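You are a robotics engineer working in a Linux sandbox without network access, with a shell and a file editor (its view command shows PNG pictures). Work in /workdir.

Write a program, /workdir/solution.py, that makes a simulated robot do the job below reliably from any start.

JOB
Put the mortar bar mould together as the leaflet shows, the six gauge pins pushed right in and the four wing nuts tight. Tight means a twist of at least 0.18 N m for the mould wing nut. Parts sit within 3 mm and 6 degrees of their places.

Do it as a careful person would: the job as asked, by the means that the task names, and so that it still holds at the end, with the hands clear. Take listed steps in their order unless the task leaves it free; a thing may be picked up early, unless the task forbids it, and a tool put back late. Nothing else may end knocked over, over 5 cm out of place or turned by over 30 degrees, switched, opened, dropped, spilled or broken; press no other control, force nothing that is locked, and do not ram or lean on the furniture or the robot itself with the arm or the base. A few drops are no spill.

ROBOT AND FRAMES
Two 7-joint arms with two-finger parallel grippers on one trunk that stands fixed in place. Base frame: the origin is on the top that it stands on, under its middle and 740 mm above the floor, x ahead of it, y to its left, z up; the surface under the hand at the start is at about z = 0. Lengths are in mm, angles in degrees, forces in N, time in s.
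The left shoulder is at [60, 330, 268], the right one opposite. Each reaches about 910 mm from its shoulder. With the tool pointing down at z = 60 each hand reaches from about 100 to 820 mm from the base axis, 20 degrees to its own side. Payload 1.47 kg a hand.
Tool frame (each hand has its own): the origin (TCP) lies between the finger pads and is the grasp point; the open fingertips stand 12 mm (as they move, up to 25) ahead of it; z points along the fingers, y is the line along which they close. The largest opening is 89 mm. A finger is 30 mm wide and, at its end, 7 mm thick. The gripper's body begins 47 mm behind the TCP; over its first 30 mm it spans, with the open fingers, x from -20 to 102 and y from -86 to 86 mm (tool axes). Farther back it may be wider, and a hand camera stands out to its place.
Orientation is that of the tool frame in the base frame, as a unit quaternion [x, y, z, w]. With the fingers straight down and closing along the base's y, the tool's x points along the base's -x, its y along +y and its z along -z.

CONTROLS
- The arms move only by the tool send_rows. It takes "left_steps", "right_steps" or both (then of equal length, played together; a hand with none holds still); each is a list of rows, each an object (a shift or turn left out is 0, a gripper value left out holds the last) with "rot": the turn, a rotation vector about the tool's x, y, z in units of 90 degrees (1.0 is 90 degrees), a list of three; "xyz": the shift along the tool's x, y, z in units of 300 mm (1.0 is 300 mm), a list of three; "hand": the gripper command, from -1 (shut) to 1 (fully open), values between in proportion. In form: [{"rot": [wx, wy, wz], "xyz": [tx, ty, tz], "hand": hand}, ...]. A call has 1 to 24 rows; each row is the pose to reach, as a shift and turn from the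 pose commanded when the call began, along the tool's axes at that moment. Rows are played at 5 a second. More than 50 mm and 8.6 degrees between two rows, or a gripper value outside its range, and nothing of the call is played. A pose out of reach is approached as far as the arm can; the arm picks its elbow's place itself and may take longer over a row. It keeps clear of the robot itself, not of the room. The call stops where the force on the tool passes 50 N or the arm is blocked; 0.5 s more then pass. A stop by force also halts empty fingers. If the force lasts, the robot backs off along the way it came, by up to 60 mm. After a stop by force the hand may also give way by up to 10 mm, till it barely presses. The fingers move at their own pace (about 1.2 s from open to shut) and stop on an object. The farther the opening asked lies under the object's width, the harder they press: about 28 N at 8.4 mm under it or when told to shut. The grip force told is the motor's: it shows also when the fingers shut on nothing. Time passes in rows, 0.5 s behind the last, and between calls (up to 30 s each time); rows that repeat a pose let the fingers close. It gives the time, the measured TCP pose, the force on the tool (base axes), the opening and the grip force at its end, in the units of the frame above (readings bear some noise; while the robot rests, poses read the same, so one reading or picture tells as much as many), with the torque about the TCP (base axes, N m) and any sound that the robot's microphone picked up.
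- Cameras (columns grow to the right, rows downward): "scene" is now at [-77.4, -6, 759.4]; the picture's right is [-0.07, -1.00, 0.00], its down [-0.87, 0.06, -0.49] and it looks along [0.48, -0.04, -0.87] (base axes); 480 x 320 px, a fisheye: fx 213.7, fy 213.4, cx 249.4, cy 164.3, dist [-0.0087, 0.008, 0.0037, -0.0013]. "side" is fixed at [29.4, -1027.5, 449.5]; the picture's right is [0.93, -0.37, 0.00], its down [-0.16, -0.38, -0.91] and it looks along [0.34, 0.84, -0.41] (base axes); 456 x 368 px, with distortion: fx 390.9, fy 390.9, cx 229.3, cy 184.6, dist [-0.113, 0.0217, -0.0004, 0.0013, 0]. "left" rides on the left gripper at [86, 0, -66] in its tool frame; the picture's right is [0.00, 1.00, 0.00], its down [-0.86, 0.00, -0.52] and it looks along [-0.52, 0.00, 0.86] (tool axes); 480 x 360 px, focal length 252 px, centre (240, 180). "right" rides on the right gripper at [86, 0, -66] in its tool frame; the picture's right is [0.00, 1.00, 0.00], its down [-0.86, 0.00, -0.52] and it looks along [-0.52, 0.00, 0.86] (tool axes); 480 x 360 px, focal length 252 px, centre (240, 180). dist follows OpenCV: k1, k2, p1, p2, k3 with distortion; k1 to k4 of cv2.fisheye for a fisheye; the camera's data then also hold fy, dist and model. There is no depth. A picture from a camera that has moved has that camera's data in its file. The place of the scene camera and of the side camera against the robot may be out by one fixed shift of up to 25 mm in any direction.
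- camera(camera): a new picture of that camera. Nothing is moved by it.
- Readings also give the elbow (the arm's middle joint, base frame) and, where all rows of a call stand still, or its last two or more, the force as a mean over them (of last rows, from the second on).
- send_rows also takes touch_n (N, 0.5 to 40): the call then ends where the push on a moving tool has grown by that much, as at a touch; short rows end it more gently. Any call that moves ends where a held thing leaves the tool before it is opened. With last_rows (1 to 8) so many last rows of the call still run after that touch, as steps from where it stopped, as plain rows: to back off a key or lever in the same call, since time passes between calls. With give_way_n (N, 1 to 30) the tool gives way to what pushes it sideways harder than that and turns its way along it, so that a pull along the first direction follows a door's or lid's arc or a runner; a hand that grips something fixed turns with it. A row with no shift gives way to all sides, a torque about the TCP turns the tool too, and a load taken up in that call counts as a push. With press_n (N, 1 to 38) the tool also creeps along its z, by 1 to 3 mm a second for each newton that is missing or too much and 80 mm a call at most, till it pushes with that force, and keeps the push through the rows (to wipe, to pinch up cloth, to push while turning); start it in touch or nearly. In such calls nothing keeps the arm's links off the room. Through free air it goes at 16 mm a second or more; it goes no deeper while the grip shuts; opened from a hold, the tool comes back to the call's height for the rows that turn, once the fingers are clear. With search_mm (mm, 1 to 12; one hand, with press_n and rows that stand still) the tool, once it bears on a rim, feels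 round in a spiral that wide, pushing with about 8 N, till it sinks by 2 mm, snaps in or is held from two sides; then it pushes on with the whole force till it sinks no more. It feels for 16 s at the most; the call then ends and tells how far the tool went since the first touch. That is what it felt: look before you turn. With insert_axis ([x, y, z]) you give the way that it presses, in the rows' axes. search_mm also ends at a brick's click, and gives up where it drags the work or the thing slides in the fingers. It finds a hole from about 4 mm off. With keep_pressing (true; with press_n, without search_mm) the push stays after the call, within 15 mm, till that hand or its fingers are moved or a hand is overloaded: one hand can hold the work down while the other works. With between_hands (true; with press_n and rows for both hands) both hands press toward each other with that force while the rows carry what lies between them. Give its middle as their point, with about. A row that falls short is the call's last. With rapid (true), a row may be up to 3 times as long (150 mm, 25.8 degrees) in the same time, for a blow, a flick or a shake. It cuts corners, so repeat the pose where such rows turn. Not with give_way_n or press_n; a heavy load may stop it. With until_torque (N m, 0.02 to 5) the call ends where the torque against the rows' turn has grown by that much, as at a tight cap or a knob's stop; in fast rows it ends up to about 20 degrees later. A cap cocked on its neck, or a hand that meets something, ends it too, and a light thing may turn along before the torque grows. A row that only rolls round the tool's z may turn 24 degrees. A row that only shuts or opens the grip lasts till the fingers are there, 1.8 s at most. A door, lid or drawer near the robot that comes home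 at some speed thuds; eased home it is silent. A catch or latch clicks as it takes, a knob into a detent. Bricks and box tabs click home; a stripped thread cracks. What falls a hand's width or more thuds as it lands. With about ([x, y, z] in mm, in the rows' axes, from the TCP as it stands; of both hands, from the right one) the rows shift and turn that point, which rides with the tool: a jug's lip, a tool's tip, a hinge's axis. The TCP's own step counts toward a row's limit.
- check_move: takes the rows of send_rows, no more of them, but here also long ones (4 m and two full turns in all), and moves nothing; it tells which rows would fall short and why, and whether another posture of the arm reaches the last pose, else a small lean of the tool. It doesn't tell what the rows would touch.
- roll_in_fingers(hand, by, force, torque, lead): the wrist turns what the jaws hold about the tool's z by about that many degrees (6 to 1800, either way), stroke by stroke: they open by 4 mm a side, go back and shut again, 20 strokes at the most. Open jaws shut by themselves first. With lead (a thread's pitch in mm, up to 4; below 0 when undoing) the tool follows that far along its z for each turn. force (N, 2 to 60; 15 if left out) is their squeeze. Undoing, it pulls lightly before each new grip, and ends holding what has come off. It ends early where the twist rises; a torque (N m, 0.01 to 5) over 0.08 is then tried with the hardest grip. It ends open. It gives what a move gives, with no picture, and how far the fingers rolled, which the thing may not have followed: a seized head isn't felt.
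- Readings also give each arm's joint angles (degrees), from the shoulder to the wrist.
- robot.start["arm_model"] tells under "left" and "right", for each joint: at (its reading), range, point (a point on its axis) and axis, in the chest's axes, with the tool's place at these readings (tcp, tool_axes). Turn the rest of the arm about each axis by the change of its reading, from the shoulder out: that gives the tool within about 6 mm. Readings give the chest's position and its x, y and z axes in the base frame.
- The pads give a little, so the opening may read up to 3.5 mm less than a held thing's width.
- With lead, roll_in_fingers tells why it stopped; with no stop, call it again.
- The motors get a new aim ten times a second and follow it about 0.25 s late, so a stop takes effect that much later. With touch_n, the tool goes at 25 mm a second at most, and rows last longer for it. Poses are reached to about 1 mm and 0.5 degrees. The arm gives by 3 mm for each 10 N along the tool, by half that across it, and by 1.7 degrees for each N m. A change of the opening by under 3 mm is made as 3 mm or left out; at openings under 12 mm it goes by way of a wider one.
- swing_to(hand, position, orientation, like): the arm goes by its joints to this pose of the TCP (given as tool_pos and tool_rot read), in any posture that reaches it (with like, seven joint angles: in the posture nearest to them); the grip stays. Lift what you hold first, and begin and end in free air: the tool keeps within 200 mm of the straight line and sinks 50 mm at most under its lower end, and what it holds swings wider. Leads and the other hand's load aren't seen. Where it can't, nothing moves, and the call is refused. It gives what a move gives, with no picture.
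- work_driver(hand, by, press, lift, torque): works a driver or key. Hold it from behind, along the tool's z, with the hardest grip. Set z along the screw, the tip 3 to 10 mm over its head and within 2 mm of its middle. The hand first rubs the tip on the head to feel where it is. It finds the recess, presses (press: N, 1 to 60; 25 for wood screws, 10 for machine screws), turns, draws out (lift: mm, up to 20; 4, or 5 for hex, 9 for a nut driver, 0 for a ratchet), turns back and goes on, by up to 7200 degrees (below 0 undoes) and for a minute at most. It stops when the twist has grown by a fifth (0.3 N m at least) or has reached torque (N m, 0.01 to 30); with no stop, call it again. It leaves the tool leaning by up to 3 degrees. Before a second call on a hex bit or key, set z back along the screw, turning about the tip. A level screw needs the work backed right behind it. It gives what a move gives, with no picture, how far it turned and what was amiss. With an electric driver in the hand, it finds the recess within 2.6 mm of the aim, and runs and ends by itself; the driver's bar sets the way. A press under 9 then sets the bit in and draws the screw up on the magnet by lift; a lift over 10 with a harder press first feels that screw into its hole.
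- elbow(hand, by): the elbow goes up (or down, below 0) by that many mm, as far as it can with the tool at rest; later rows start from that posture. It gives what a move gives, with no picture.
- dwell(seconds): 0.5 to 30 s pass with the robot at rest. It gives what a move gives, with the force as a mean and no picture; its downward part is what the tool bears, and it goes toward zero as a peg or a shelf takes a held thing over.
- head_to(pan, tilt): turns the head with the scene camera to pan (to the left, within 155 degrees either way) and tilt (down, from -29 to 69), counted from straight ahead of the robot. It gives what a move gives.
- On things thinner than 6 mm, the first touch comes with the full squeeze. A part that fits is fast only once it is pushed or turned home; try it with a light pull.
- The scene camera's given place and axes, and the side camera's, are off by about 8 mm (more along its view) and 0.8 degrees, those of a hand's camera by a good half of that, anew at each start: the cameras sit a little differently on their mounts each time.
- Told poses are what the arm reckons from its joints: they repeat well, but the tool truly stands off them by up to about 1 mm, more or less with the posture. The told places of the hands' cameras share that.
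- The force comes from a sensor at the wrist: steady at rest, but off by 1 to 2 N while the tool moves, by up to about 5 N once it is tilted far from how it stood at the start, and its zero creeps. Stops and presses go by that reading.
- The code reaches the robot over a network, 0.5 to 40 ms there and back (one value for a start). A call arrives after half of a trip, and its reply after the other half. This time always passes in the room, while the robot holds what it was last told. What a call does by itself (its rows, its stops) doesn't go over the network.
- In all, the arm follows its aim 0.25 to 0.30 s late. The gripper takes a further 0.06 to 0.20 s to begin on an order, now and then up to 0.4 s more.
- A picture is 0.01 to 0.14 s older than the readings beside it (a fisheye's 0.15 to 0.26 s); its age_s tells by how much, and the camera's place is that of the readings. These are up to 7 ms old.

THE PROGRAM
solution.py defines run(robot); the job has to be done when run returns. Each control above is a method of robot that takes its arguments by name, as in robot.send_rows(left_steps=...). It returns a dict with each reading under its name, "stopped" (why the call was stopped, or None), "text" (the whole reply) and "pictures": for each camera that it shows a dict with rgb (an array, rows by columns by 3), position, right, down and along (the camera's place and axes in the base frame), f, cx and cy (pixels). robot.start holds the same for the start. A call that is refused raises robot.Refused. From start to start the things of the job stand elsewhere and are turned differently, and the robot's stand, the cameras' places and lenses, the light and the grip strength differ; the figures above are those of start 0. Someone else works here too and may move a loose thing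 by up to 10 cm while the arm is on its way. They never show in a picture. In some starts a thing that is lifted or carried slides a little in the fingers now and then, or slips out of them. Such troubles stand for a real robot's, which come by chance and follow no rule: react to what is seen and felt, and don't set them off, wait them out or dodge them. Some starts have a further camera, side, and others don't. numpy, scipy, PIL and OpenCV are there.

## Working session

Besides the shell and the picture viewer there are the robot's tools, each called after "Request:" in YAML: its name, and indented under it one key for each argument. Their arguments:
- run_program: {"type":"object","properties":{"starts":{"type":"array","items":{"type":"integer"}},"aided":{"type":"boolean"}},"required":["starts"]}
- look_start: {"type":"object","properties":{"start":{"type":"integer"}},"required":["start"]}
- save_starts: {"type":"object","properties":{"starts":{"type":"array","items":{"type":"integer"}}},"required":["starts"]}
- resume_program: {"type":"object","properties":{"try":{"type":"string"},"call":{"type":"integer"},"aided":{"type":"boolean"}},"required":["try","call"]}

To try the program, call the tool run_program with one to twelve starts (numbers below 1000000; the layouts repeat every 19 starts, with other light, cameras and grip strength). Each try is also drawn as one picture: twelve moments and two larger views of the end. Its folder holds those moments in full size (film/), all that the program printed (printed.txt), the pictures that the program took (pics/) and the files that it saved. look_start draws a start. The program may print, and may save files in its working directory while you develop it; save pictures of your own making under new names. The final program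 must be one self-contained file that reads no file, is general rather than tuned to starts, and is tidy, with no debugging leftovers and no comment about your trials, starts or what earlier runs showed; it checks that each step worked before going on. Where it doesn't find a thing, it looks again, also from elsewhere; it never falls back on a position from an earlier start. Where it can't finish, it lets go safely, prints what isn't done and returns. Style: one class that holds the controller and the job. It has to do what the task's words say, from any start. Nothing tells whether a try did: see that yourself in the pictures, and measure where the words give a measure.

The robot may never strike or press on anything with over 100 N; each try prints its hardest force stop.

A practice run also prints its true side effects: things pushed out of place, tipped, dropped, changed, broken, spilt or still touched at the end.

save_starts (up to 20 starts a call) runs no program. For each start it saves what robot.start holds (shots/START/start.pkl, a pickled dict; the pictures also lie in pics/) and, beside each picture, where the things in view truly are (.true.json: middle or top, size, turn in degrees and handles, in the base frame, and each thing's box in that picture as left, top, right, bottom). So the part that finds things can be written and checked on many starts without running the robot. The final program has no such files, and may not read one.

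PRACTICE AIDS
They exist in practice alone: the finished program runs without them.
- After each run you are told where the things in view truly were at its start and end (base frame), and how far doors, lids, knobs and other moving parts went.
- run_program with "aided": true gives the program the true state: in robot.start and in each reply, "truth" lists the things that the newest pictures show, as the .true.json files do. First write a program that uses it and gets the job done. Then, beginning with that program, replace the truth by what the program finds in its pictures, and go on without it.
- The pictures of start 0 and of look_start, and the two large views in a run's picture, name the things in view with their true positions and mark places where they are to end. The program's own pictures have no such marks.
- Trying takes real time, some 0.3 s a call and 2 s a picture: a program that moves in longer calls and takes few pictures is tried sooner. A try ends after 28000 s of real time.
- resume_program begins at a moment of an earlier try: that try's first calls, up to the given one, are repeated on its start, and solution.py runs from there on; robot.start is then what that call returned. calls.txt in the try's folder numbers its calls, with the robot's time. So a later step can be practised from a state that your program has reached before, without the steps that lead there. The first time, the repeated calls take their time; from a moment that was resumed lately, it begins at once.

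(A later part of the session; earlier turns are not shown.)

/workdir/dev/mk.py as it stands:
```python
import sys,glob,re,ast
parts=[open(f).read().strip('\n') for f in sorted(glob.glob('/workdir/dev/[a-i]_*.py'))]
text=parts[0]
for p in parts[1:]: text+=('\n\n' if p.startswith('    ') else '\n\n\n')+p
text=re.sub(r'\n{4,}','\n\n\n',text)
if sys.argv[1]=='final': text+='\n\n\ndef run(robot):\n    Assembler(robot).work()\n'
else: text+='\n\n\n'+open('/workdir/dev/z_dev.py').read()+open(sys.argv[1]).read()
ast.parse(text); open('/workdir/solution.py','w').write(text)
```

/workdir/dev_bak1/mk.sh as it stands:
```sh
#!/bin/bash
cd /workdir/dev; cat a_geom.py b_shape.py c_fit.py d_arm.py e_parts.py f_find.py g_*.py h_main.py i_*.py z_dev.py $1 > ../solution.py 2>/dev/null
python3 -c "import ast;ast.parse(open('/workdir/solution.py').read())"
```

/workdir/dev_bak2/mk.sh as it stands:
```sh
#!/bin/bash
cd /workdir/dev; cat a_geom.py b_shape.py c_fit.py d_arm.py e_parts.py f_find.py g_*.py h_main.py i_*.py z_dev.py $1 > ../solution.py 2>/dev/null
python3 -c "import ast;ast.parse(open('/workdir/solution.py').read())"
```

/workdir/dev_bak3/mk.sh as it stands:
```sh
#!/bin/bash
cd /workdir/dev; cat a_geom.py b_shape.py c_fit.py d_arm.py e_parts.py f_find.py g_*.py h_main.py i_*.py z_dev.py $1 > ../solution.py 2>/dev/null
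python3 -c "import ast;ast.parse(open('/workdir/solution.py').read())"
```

View /workdir/pics/s.png

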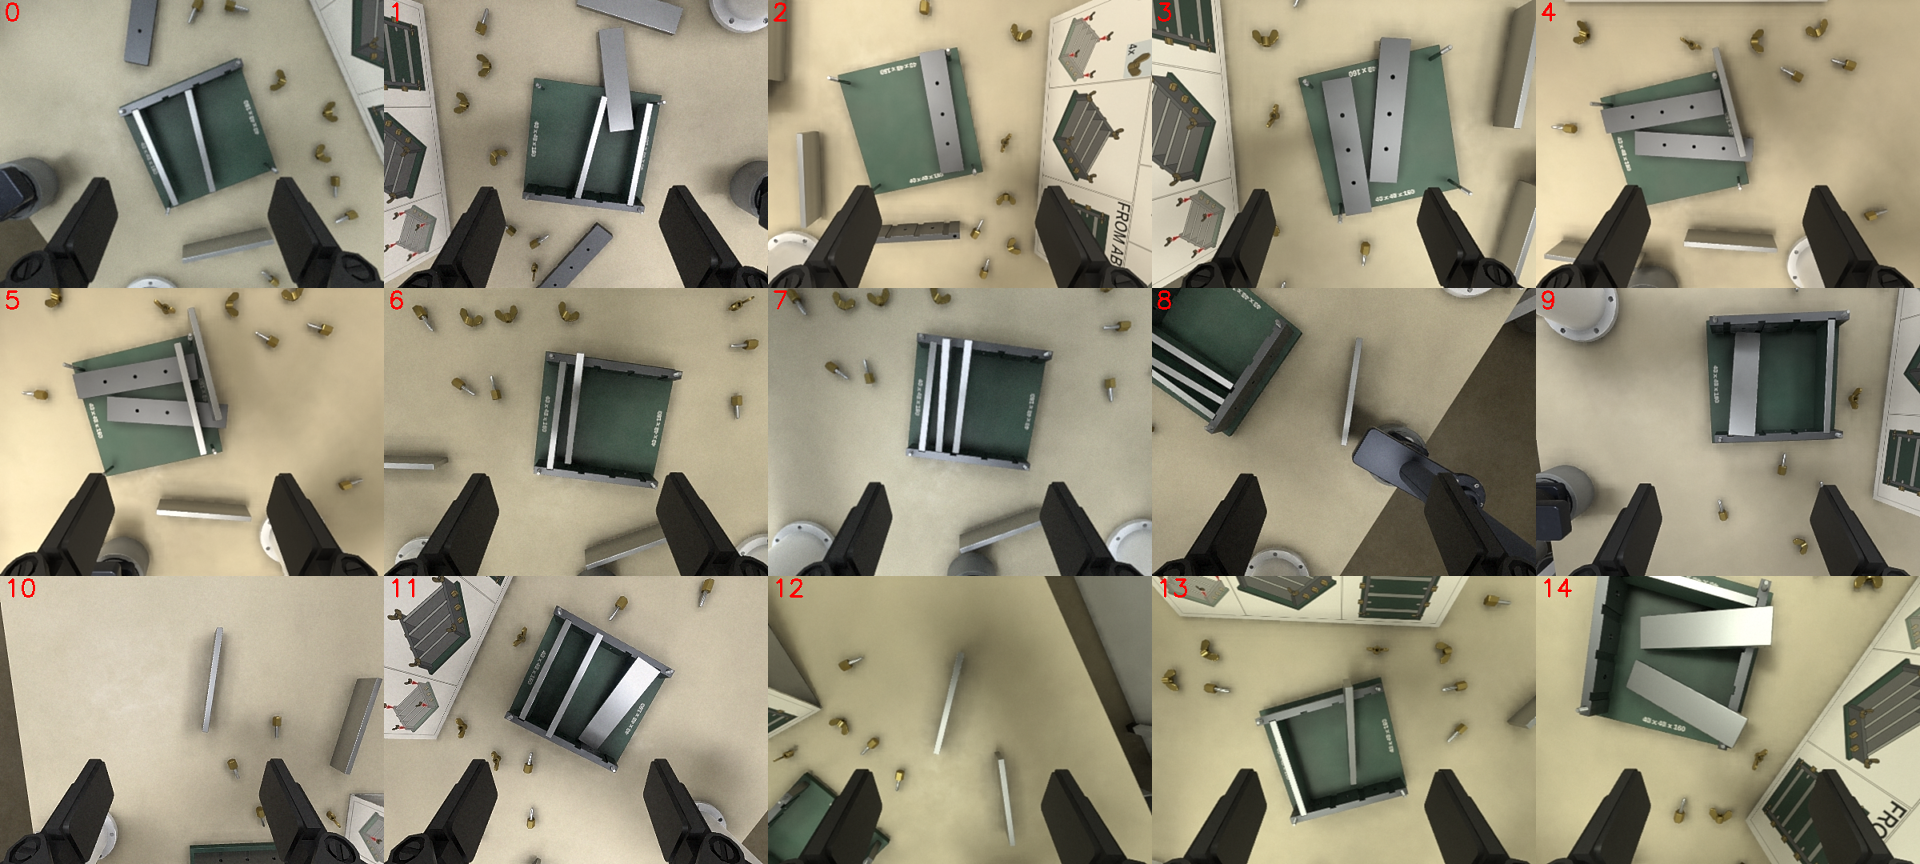

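View /workdir/pics/s2.png

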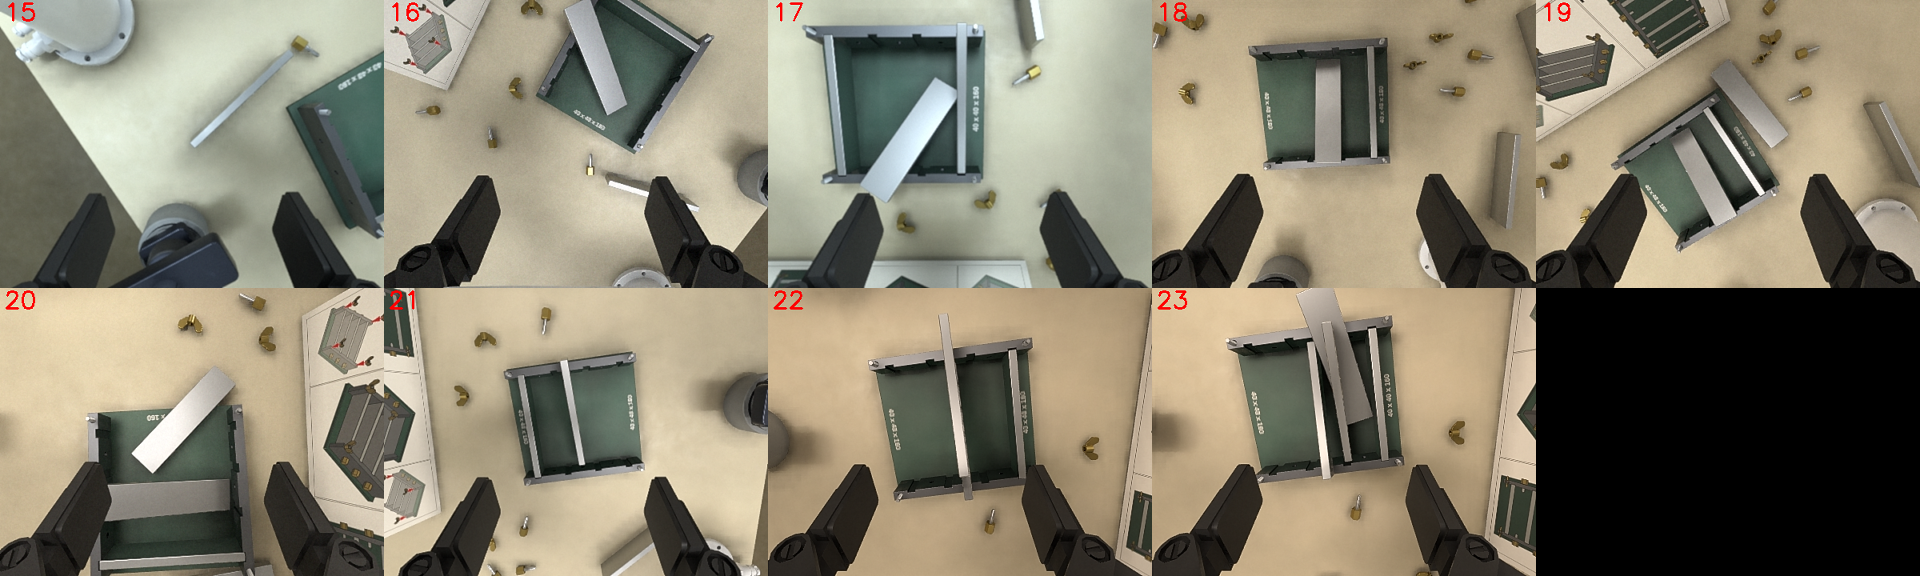

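```bash
cd /workdir/dev; sed -n 1,47p c_fit.py; sed -n '/^def edge_scores/,/^def spot_base/p' *_*.py | head -40; sed -n '/^def fit_level/,/^def brass_map/p' f_find.py; sed -n 1,16p e_parts.py; sed -n '19,80p' e_parts.py; sed -n '/^def descent/,$p' g_holds.py; grep -n "^def " a_geom.py b_shape.py d_arm.py | cut -d: -f3
```

```text
# ---------------------------------------------------------------- pictures and fitting shapes to them

def project(view, points, camera=None):
    local = carry(inv(view.camera if camera is None else camera), points)
    depth = np.maximum(local[..., 2:], 1e-3)
    if view.dist is None:
        return local[..., :2] / depth * view.f + view.centre
    radius = np.maximum(np.linalg.norm(local[..., :2], axis=-1, keepdims=True), 1e-9)
    angle = np.arctan2(radius, local[..., 2:])
    bent = angle * (1 + sum(k * angle ** (2 * i + 2) for i, k in enumerate(view.dist)))
    return local[..., :2] / radius * bent * view.f + view.centre


def on_plane(view, pixels, z):
    """Where the rays of a hand camera's pixels meet a level plane."""
    pixels = np.asarray(pixels, float)
    rays = np.concatenate([(pixels - view.centre) / view.f, np.ones(pixels.shape[:-1] + (1,))], axis=-1)
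    rays = rays @ view.camera[:3, :3].T
    return view.camera[:3, 3] + rays * (z - view.camera[2, 3]) / np.minimum(rays[..., 2:], -1e-3)


def sample(image, pixels, border=cv2.BORDER_REPLICATE):
    """Bilinear values of an image at an array of pixel places."""
    places = np.clip(pixels, -999, 9999).astype(np.float32).reshape(-1, 2)
    count = len(places)
    places = np.vstack([places, np.zeros((-count % 256 or 256 * (count == 0), 2), np.float32)])
    values = cv2.remap(image, places.reshape(-1, 256, 2), None, cv2.INTER_LINEAR, borderMode=border)
    return values.reshape((-1,) + image.shape[2:])[:count].reshape(pixels.shape[:-1] + image.shape[2:])


def seen_edges(view, body, local, blockers=(), own=False):
    """The edge samples of a body at local (in the camera's frame) that nothing hides."""
    eye = inv(local)[:3, 3]
    points, tangents = outline_samples(body, eye)
    keep = ~hidden(points, eye, body.solids) & (carry(local, points)[:, 2] > 15)
    keep &= ~hidden(carry(local, points), np.zeros(3), blockers, margin=0.6)
    pixels = project(view, carry(local, points), np.eye(4))
    along = project(view, carry(local, points + tangents), np.eye(4)) - pixels
    keep &= np.all((pixels > 2) & (pixels < np.array(view.image.shape[1::-1]) - 3), axis=1)
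    keep &= np.linalg.norm(along, axis=1) > 0.25 * view.f[0] / np.maximum(carry(local, points)[:, 2], 1)
    if not own:
        keep &= sample(view.free, pixels) > 0.99
    along = unit(along[keep])
    return Bag(points=points[keep], pixels=pixels[keep], along=along, tangents=tangents[keep],
               across=along[:, ::-1] * (1, -1))


def edge_scores(view, points, tangents, locals_, blur):
    """The edge evidence of the same samples under many frames, as seen from the camera."""
    turned = np.swapaxes(locals_[:, :3, :3], 1, 2)
    placed = points @ turned + locals_[:, None, :3, 3]
    pixels = project(view, placed, np.eye(4))
    along = unit(project(view, placed + tangents @ turned, np.eye(4)) - pixels)
    return edge_evidence(view, pixels, along, blur), pixels


def spot_base(view, around=None):
def fit_level(view, body, pose, pivot, blockers, spread, reaches, lean=np.eye(4)):
    """Fit a thing that rests on something level: shift, turn, a little height, and maybe a roll about its own z."""
    blockers = [planes @ view.camera for planes in blockers]

    def place(x):
        return shift(*pivot) @ flat(*x[:4]) @ shift(*-pivot) @ pose

    result = fit(lambda x: [(view, body, inv(view.camera) @ place(x) @ lean @ turn(z=sum(x[4:])), blockers, False)],
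                 spread, reaches)
    result.pose, result.lean = place(result.x), lean @ turn(z=sum(result.x[4:]))
    return result


def fit_flat(view, kind, pose, blockers, spread, reaches, leans=(*NUT_ROLLS, NUT_NOD)):
    """The pose found is a level one; a lying nut may lean from it till one wing or both touch the bench."""
    leans, spread = (leans, spread + (3,)) if is_lying(kind, pose) else ([np.eye(4)], spread)
    fits = [fit_level(view, SHAPES[kind], pose, middle(kind, pose), blockers, spread, reaches, lean) for lean in leans]
    result = max(fits, key=lambda found: found.score)
    result.kind = kind
    return result


def bar_merit(view, kind, pose, blockers, least_ends=2):
    """0 to 1: how well a bar's ends, its other edges and its colour show where they should."""
    local = inv(view.camera) @ pose
    edges = seen_edges(view, SHAPES[kind], local, [planes @ view.camera for planes in blockers])
    found, contrast = find_edges(view, edges, 2)
    good = (np.abs(found) < 0.9) * np.clip((contrast - 1.5) / 4, 0, 1)
    length = HALF[kind][0]
    x, z = edges.points[:, 0], edges.points[:, 2]
    ends = [good[at_end].mean() for at_end in (x > length - 0.5, x < 0.5 - length) if at_end.sum() >= 3]
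    line = carry(pose, [(v, -1.5 * (kind == 'plate'), BAR_HEIGHT) for v in np.linspace(-0.8, 0.8, 17) * length])
    warm, shown = read(view, view.warm, line)
    if shown.mean() < 0.5 or len(ends) < least_ends or (z > 39).sum() < 40:
        return 0.0
    grey = np.mean(np.clip((view.bench_warm - warm[shown]) / 0.15, 0, 1))
    return float(grey * (good.mean() + min(ends, default=good.mean())) / 2)


def groove_side(view, pose):
    """Above 0 if a plate's grooves are on its +y side, below 0 if on the other."""
    contrast = []
    for side in (1, -1):
        grooves = [(x + d, side * 4.7, BAR_HEIGHT) for x in GROOVES for d in (-2.5, 2.5)]
        lands = [(x + 4.2 * d, side * 4.7, BAR_HEIGHT) for x in GROOVES for d in (-2.5, 2.5)]
        (a, shown), (b, also) = (read(view, view.image, carry(pose, p)) for p in (grooves, lands))
        both = shown & also
        contrast.append(np.linalg.norm((a - b)[both].mean(axis=0)) if both.any() else 0.0)
    return (contrast[0] - contrast[1]) / (sum(contrast) + 6)


def find_bars(view, blockers, around=None):
    """Upright walls and end plates: every long straight edge is tried as a bar's top edge."""
    grey = np.clip(np.exp(view.light) - 8 + 60 * (view.warm - view.bench_warm), 0, 255)
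    detector = cv2.createLineSegmentDetector(cv2.LSD_REFINE_STD, 0.8, 0.6, 1.2)
    channels = (grey, view.image[..., 2], np.clip(150 + 300 * (view.warm - view.bench_warm), 0, 255))
    segments = [detector.detect(c.astype(np.uint8))[0] for c in channels]
    segments = np.vstack([np.zeros((0, 1, 4))] + [s for s in segments if s is not None]).reshape(-1, 2, 2)
    segments = segments[sample(view.open, segments.mean(axis=1)) > 0.5]
    guesses = []
    for a, b in on_plane(view, segments, BAR_HEIGHT):
        span = np.linalg.norm(b - a)
        if not 30 < span < 230 or (around is not None and np.linalg.norm((a + b)[:2] / 2 - around[:2]) > 230):
            continue
        line = flat(*(a + b)[:2] / 2, np.degrees(np.arctan2(b[1] - a[1], b[0] - a[0])))
        for (kind, (length, half)), side in itertools.product(HALF.items(), (1, -1)):
            slack = max(length - span / 2, 0) + 6
            poses = np.array([line @ shift(x, side * half) for x in np.arange(-slack, slack, 3.0)])
            guesses.append((kind,) + rate_bars(view, kind, poses))
    tried, bars = [], []
    for kind, merit, pose in sorted(guesses, key=lambda g: -g[1])[:60]:
        if merit < 0.2 or any(k == kind and gap(p, pose) < 5 for k, p in tried) or len(tried) > 20:
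            continue
        tried.append((kind, pose))
        bar = fit_flat(view, kind, pose, blockers, spread=(4, 4, 3, 0.3), reaches=(3, 2, 1.5))
        if kind == 'plate':
            pose = bar.pose @ turn(z=180 * (groove_side(view, bar.pose) < 0))
            bar = fit_flat(view, kind, pose, blockers, spread=(2, 2, 1, 0.3), reaches=(2, 1.5))
        bar.merit, bar.whole, bar.odd = bar_merit(view, kind, bar.pose, blockers), 1.0, False
        bars.append(bar)
    kept = []
    for bar in sorted(bars, key=lambda b: -b.merit):
        overlaps = any(np.all(np.abs(carry(inv(k.pose), bar.pose[:3, 3])[:2]) < (120, 30)) for k in kept)
        if bar.merit > 0.4 and not overlaps:
            kept.append(bar)
    return kept


def rate_bars(view, kind, poses):
    """The best of some guesses at a bar, by the edges and the greyness of its top and by its foot."""
    length, half = HALF[kind]
    xs = np.linspace(-0.95, 0.95, 12) * length
    near = np.sign(carry(inv(poses[0]), view.camera[:3, 3])[1]) * half
    sides = [(x, y, z) for y, z in ((half, BAR_HEIGHT), (-half, BAR_HEIGHT), (near, 0)) for x in xs]
    ends = [(s * length, y * half, BAR_HEIGHT) for s in (1, -1) for y in (-0.4, 0, 0.4)]
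    tangents = np.array([(1, 0, 0)] * len(sides) + [(0, 1, 0)] * len(ends), float)
    evidence, _ = edge_scores(view, np.array(sides + ends), tangents, inv(view.camera) @ poses, 1.0)
    top = np.array([(x, -0.2 * half, BAR_HEIGHT) for x in xs]) @ np.swapaxes(poses[:, :3, :3], 1, 2)
    pixels = project(view, top + poses[:, None, :3, 3])
    grey = np.clip((view.bench_warm - sample(view.warm, pixels)) / 0.15, 0, 1)
    grey *= sample(view.open, pixels, cv2.BORDER_CONSTANT)
    merit = grey.mean(axis=1) * (0.65 * evidence[:, :len(sides)].mean(1) + 0.35 * evidence[:, len(sides):].mean(1))
    return float(merit.max()), poses[merit.argmax()]


def silhouette(view, pieces, pose, corner, size, zoom):
    canvas = np.zeros((size[1] * zoom, size[0] * zoom), np.uint8)
    for piece in pieces:
        pixels = (project(view, carry(pose, piece)) - corner + 0.5) * zoom - 0.5
        cv2.fillConvexPoly(canvas, cv2.convexHull((pixels * 16).astype(np.int32)), 255, shift=4)
    return cv2.resize(canvas, tuple(size), interpolation=cv2.INTER_AREA) / 255.0


def brass_map(view):
# ---------------------------------------------------------------- the parts
# base: origin under its middle, end plates run along y.  bars: origin under the middle, x along them,
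# a plate's grooves face +y.  pin: origin on its axis at the head's shoulder, x to the tip.
# nut: origin under the hub, z along the thread, x along the wings.

BASE_TOP, BAR_HEIGHT, STUD_TOP = 12.0, 40.0, 65.0
MOULD_TOP = BASE_TOP + BAR_HEIGHT
STUDS = [(x, y) for x in (-86.0, 86.0) for y in (-91.0, 91.0)]
GROOVES = (-75.0, -25.0, 25.0, 75.0)
PIN_HOLES = (-50.0, 0.0, 50.0)
HALF = {'plate': (100.0, 6.0), 'wall': (82.5, 5.0)}
COUNT = {'plate': 2, 'wall': 4, 'pin': 6, 'nut': 4}
PIN_LYING = shift(z=7)
NUT_LYING = shift(y=10.5, z=6) @ turn(x=90)
NUT_UPTURNED = shift(z=21) @ turn(x=180)
NUT_ROLLS = [turn(z=roll) for roll in (0, -7, 7, -14, 14)]
PLACES = {
    'plate': [flat(-86, 0, -90, BASE_TOP), flat(86, 0, 90, BASE_TOP)],
    'wall': [flat(0, y, 0, BASE_TOP) for y in GROOVES],
    'pin': [flat(x, y, 180 * (x > 0), BASE_TOP + 20) for x in (-92, 92) for y in PIN_HOLES],
    'nut': [flat(x, y, 0, MOULD_TOP) for x, y in STUDS],
}


def block(x0, x1, y0, y1, z0, z1):
    return prism_solid(rect(x0, x1, y0, y1), z0, z1)


def base_shape():
    slab = rect(-101.7, 101.7, -107.7, 107.7)
    rods = [((x, y, BASE_TOP + 3), (x, y, STUD_TOP - 2), 2.9) for x, y in STUDS]
    body = shape(prism_lines(slab, 0.4, BASE_TOP - 0.4), [prism_solid(slab, 0.4, BASE_TOP - 0.4)], rods, step=4.0)
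    body.solids += [prism_solid(ngon(2.9, 6) + stud, BASE_TOP, STUD_TOP) for stud in STUDS]
    return body


def plate_shape(step=2.5, least=1):
    cuts = [x + side * 5.4 for x in GROOVES for side in (-1, 1)]
    outline = [(-99.9, -5.95), (99.9, -5.95), (99.9, 5.95)]
    for x in GROOVES[::-1]:
        outline += [(x + 5.4, 5.95), (x + 5.4, 3), (x - 5.4, 3), (x - 5.4, 5.95)]
    lines = prism_lines(np.array(outline + [(-99.9, 5.95)]), 0.1, 39.9)
    ends = [-99.9] + cuts + [99.9]
    solids = [block(-99.9, 99.9, -5.95, 3, 0.1, 39.9)]
    solids += [block(a, b, -5.95, 5.95, 0.1, 39.9) for a, b in zip(ends[::2], ends[1::2])]
    for x in (-91, 91):
        lines += loop(lift(ngon(3.5, 14) + (x, 0), 39.9))
    for x, y in itertools.product(PIN_HOLES, (-5.95, 5.95)):
        lines += loop(lift(ngon(3.1, 14), 0, shift(x, y, 20) @ turn(x=90)))
    return shape(lines, solids, step=step, least=least)


def wall_shape(step=2.0, least=1):
    outline = rect(-82.4, 82.4, -4.9, 4.9)
    return shape(prism_lines(outline, 0.1, 39.9), [prism_solid(outline, 0.1, 39.9)], step=step, least=least)


def pin_shape():
    along = turn(y=90)
    head = ngon(8.0, 6, 30)
    body = shape(prism_lines(0.98 * head, -15.8, -0.4, along) + loop(lift(ngon(1.8, 8), 23.8, along)),
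                 [prism_solid(0.98 * head, -15.8, -0.4, along), prism_solid(ngon(2.9, 8), 0, 22, along)],
                 [((1, 0, 0), (21, 0, 0), 2.95)], step=1.2)
    body.brass = [np.vstack([lift(head, z, along) for z in (-16, 0)])]
    return body


def nut_shape():
    wing = np.array([(5.3, 2), (8, 2), (17.4, 11), (18, 17), (16.4, 20.2), (13, 21), (10.4, 19), (5.3, 11)])
    hub = ngon(6.0, 18)
    sides = [turn(x=90), turn(z=180) @ turn(x=90)]
    lines = loop(lift(hub, 0)) + loop(lift(hub, 11)) + loop(lift(ngon(3.0, 12), 11))
    for side, z in itertools.product(sides, (-1.5, 1.5)):
        lines += loop(lift(wing, z, side))[:-1]
    body = shape(lines, [prism_solid(hub, 0, 11)] + [prism_solid(wing, -1.5, 1.5, side) for side in sides],
                 [((0, 0, 0.5), (0, 0, 10.5), 6.0)], step=1.2)
    body.brass = [np.vstack([lift(hub, z) for z in (0, 11)])]
    body.brass += [np.vstack([lift(wing, z, side) for z in (-1.5, 1.5)]) for side in sides]
def descent(tool):
    return [HOVER @ tool, shift(z=45) @ tool, tool]
def unit(v)
def wrap(angle, period=360.0)
def frame(origin=(0, 0, 0), axes=None)
def shift(x=0.0, y=0.0, z=0.0)
def turn(x=0.0, y=0.0, z=0.0)
def nudge(v)
def flat(x, y, yaw, z=0.0)
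def inv(t)
def carry(t, points)
def rotvec(t)
def heading(t)
def gap(a, b)
def swing_angle(a, b)
def blend(a, b, share)
def shape(lines=(), solids=(), rods=(), step=3.0, least=1)
def loop(corners)
def ngon(radius, n, phase=0.0)
def rect(x0, x1, y0, y1)
def lift(outline, z, t=np.eye(4))
def prism_lines(outline, z0, z1, t=np.eye(4))
def prism_solid(outline, z0, z1, t=np.eye(4))
def placed_solids(body, t)
def hidden(points, eye, solids, margin=-0.25)
def outline_samples(body, eye)
def arm_from(model, chest)
def link_frames(arm, joints)
def tool_frames(arm, joints)
def link_spheres(arm, joints)
def solve(arm, goals, joints, rounds)
def postures(arm, goals)
def strain(arm, joints)
def grown(solids, margin)
def clearance(middles, radii, solids)
def sphere_gap(middles, radii, others, other_radii)
def carry_all(frames, points)
```

```bash
cd /workdir/dev; ls -la; wc -l *.py | tail -70; cat mk.sh
```

```text
total 920
drwxr-xr-x  2 agent agent   4096 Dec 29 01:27 .
drwxr-xr-x 12 agent agent   4096 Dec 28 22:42 ..
-rw-r--r--  1 agent agent   1800 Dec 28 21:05 a_geom.py
-rw-r--r--  1 agent agent   3074 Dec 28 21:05 b_shape.py
-rw-r--r--  1 agent agent   5140 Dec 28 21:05 c_fit.py
-rw-r--r--  1 agent agent    444 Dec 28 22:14 crop.py
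-rwxr-xr-x  1 agent agent    375 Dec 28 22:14 ctx.sh
-rw-r--r--  1 agent agent   6339 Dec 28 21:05 d_arm.py
-rw-r--r--  1 agent agent   1956 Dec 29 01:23 dbg.py
-rw-r--r--  1 agent agent   4964 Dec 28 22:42 e1.py
-rw-r--r--  1 agent agent  10645 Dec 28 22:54 e2.py
-rw-r--r--  1 agent agent  11219 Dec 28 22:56 e3.py
-rw-r--r--  1 agent agent    652 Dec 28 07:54 e4.py
-rw-r--r--  1 agent agent    966 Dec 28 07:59 e5.py
-rw-r--r--  1 agent agent   1936 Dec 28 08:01 e6.py
-rw-r--r--  1 agent agent    528 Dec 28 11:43 e7.py
-rw-r--r--  1 agent agent   9859 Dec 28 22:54 e_parts.py
-rw-r--r--  1 agent agent    258 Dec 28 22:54 ed.py
-rw-r--r--  1 agent agent  20461 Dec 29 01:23 f_find.py
-rw-r--r--  1 agent agent   7329 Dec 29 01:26 g_holds.py
-rw-r--r--  1 agent agent  28363 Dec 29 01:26 h_main.py
-rw-r--r--  1 agent agent  15373 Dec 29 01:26 i_plan.py
-rw-r--r--  1 agent agent   8914 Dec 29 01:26 i_see.py
-rw-r--r--  1 agent agent   9984 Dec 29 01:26 i_work.py
-rw-r--r--  1 agent agent  10852 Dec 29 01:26 i_xfit.py
-rw-r--r--  1 agent agent   7027 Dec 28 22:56 i_yjob.py
-rw-r--r--  1 agent agent 379388 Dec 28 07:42 leaf.npy
-rw-r--r--  1 agent agent   3200 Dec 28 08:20 leaflets.pkl
-rw-r--r--  1 agent agent   2815 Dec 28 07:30 lib0.py
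-rw-r--r--  1 agent agent   4004 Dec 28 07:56 lib1.py
-rw-r--r--  1 agent agent   1045 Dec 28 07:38 m1.py
-rw-r--r--  1 agent agent   1819 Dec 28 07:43 m10.py
-rw-r--r--  1 agent agent    655 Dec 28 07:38 m2.py
-rw-r--r--  1 agent agent   2862 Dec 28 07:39 m3.py
-rw-r--r--  1 agent agent   1848 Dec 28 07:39 m4.py
-rw-r--r--  1 agent agent    659 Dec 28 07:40 m5.py
-rw-r--r--  1 agent agent    255 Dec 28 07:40 m6.py
-rw-r--r--  1 agent agent   1310 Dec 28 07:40 m7.py
-rw-r--r--  1 agent agent   1507 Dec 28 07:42 m8.py
-rw-r--r--  1 agent agent    927 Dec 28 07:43 m9.py
-rw-r--r--  1 agent agent    469 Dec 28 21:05 mk.py
-rwxr-xr-x  1 agent agent     46 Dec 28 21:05 mk.sh
-rw-r--r--  1 agent agent    617 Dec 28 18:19 o1.txt
-rw-r--r--  1 agent agent    352 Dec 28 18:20 o2.txt
-rw-r--r--  1 agent agent    588 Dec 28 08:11 r1.py
-rw-r--r--  1 agent agent    421 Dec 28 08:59 r2.py
-rw-r--r--  1 agent agent   1534 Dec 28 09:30 r3.py
-rw-r--r--  1 agent agent   1982 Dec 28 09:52 r4.py
-rw-r--r--  1 agent agent   1510 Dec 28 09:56 r5.py
-rw-r--r--  1 agent agent    570 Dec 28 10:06 r6.py
-rw-r--r--  1 agent agent   1214 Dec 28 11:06 r7.py
-rw-r--r--  1 agent agent   1014 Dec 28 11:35 r8.py
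-rw-r--r--  1 agent agent   1443 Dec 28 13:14 r9.py
-rw-r--r--  1 agent agent   1953 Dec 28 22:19 rdrop.py
-rwxr-xr-x  1 agent agent    680 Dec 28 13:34 res.sh
-rw-r--r--  1 agent agent     82 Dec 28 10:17 rf.py
-rw-r--r--  1 agent agent    240 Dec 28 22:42 rnut.py
-rw-r--r--  1 agent agent   1330 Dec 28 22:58 rsm.py
-rw-r--r--  1 agent agent    515 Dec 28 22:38 s1.py
-rw-r--r--  1 agent agent    976 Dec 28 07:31 sheet.py
-rwxr-xr-x  1 agent agent    498 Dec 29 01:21 sm.sh
-rw-r--r--  1 agent agent    790 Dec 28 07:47 t1.py
-rw-r--r--  1 agent agent   1062 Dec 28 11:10 t10.py
-rw-r--r--  1 agent agent    741 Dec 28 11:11 t11.py
-rw-r--r--  1 agent agent    970 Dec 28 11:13 t12.py
-rw-r--r--  1 agent agent    870 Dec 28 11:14 t13.py
-rw-r--r--  1 agent agent   2097 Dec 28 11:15 t14.py
-rw-r--r--  1 agent agent   1358 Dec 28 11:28 t15.py
-rw-r--r--  1 agent agent    773 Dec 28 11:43 t16.py
-rw-r--r--  1 agent agent    593 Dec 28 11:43 t17.py
-rw-r--r--  1 agent agent   1355 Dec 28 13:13 t18.py
-rw-r--r--  1 agent agent    820 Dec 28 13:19 t19.py
-rw-r--r--  1 agent agent    954 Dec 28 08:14 t2.py
-rw-r--r--  1 agent agent    865 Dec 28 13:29 t20.py
-rw-r--r--  1 agent agent   1021 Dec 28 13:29 t21.py
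-rw-r--r--  1 agent agent    699 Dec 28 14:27 t22.py
-rw-r--r--  1 agent agent    982 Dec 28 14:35 t23.py
-rw-r--r--  1 agent agent   1094 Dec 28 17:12 t24.py
-rw-r--r--  1 agent agent   1125 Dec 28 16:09 t25.py
-rw-r--r--  1 agent agent    855 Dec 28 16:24 t26.py
-rw-r--r--  1 agent agent    970 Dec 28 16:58 t27.py
-rw-r--r--  1 agent agent   1043 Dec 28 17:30 t28.py
-rw-r--r--  1 agent agent    368 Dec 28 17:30 t29.py
-rw-r--r--  1 agent agent    468 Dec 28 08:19 t3.py
-rw-r--r--  1 agent agent    386 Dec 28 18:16 t30.py
-rw-r--r--  1 agent agent    916 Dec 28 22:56 t31.py
-rw-r--r--  1 agent agent   1525 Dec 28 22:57 t32.py
-rw-r--r--  1 agent agent    715 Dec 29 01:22 t33.py
-rw-r--r--  1 agent agent    819 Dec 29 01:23 t34.py
-rw-r--r--  1 agent agent    610 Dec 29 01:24 t35.py
-rw-r--r--  1 agent agent   1183 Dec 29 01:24 t36.py
-rw-r--r--  1 agent agent    709 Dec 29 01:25 t37.py
-rw-r--r--  1 agent agent    653 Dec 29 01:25 t38.py
-rw-r--r--  1 agent agent   1140 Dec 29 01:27 t39.py
-rw-r--r--  1 agent agent   2699 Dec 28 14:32 t4.py
-rw-r--r--  1 agent agent    649 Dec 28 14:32 t4lib.py
-rw-r--r--  1 agent agent   1467 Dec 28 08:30 t5.py
-rw-r--r--  1 agent agent    699 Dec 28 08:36 t6.py
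-rw-r--r--  1 agent agent    298 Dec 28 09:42 t7.py
-rw-r--r--  1 agent agent   1122 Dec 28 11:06 t8.py
-rw-r--r--  1 agent agent    544 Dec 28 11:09 t9.py
-rwxr-xr-x  1 agent agent    266 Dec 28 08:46 tr.sh
-rw-r--r--  1 agent agent   1182 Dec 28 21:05 v.py
-rw-r--r--  1 agent agent    825 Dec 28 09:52 w.py
-rw-r--r--  1 agent agent    858 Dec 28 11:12 w2.py
-rw-r--r--  1 agent agent    763 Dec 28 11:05 x.py
-rw-r--r--  1 agent agent   6894 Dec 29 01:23 z_dev.py
    13 m2.py
    43 m3.py
    29 m4.py
    12 m5.py
     5 m6.py
    19 m7.py
    22 m8.py
    14 m9.py
     8 mk.py
     7 r1.py
     8 r2.py
    19 r3.py
    25 r4.py
    24 r5.py
     9 r6.py
    17 r7.py
    15 r8.py
    29 r9.py
    32 rdrop.py
     2 rf.py
     7 rnut.py
    21 rsm.py
     9 s1.py
    17 sheet.py
    14 t1.py
    14 t10.py
    10 t11.py
    15 t12.py
    13 t13.py
    25 t14.py
    17 t15.py
    14 t16.py
    10 t17.py
    17 t18.py
    14 t19.py
    16 t2.py
    15 t20.py
    20 t21.py
    12 t22.py
    14 t23.py
    17 t24.py
    17 t25.py
    12 t26.py
    12 t27.py
    19 t28.py
     7 t29.py
    10 t3.py
     7 t30.py
    17 t31.py
    22 t32.py
    15 t33.py
    11 t34.py
    12 t35.py
    20 t36.py
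    11 t37.py
    15 t38.py
    20 t39.py
    43 t4.py
    14 t4lib.py
    19 t5.py
     9 t6.py
     6 t7.py
    12 t8.py
    12 t9.py
    19 v.py
    12 w.py
    12 w2.py
    11 x.py
    88 z_dev.py
  4418 total
#!/bin/bash
cd /workdir/dev; python3 mk.py $1
```

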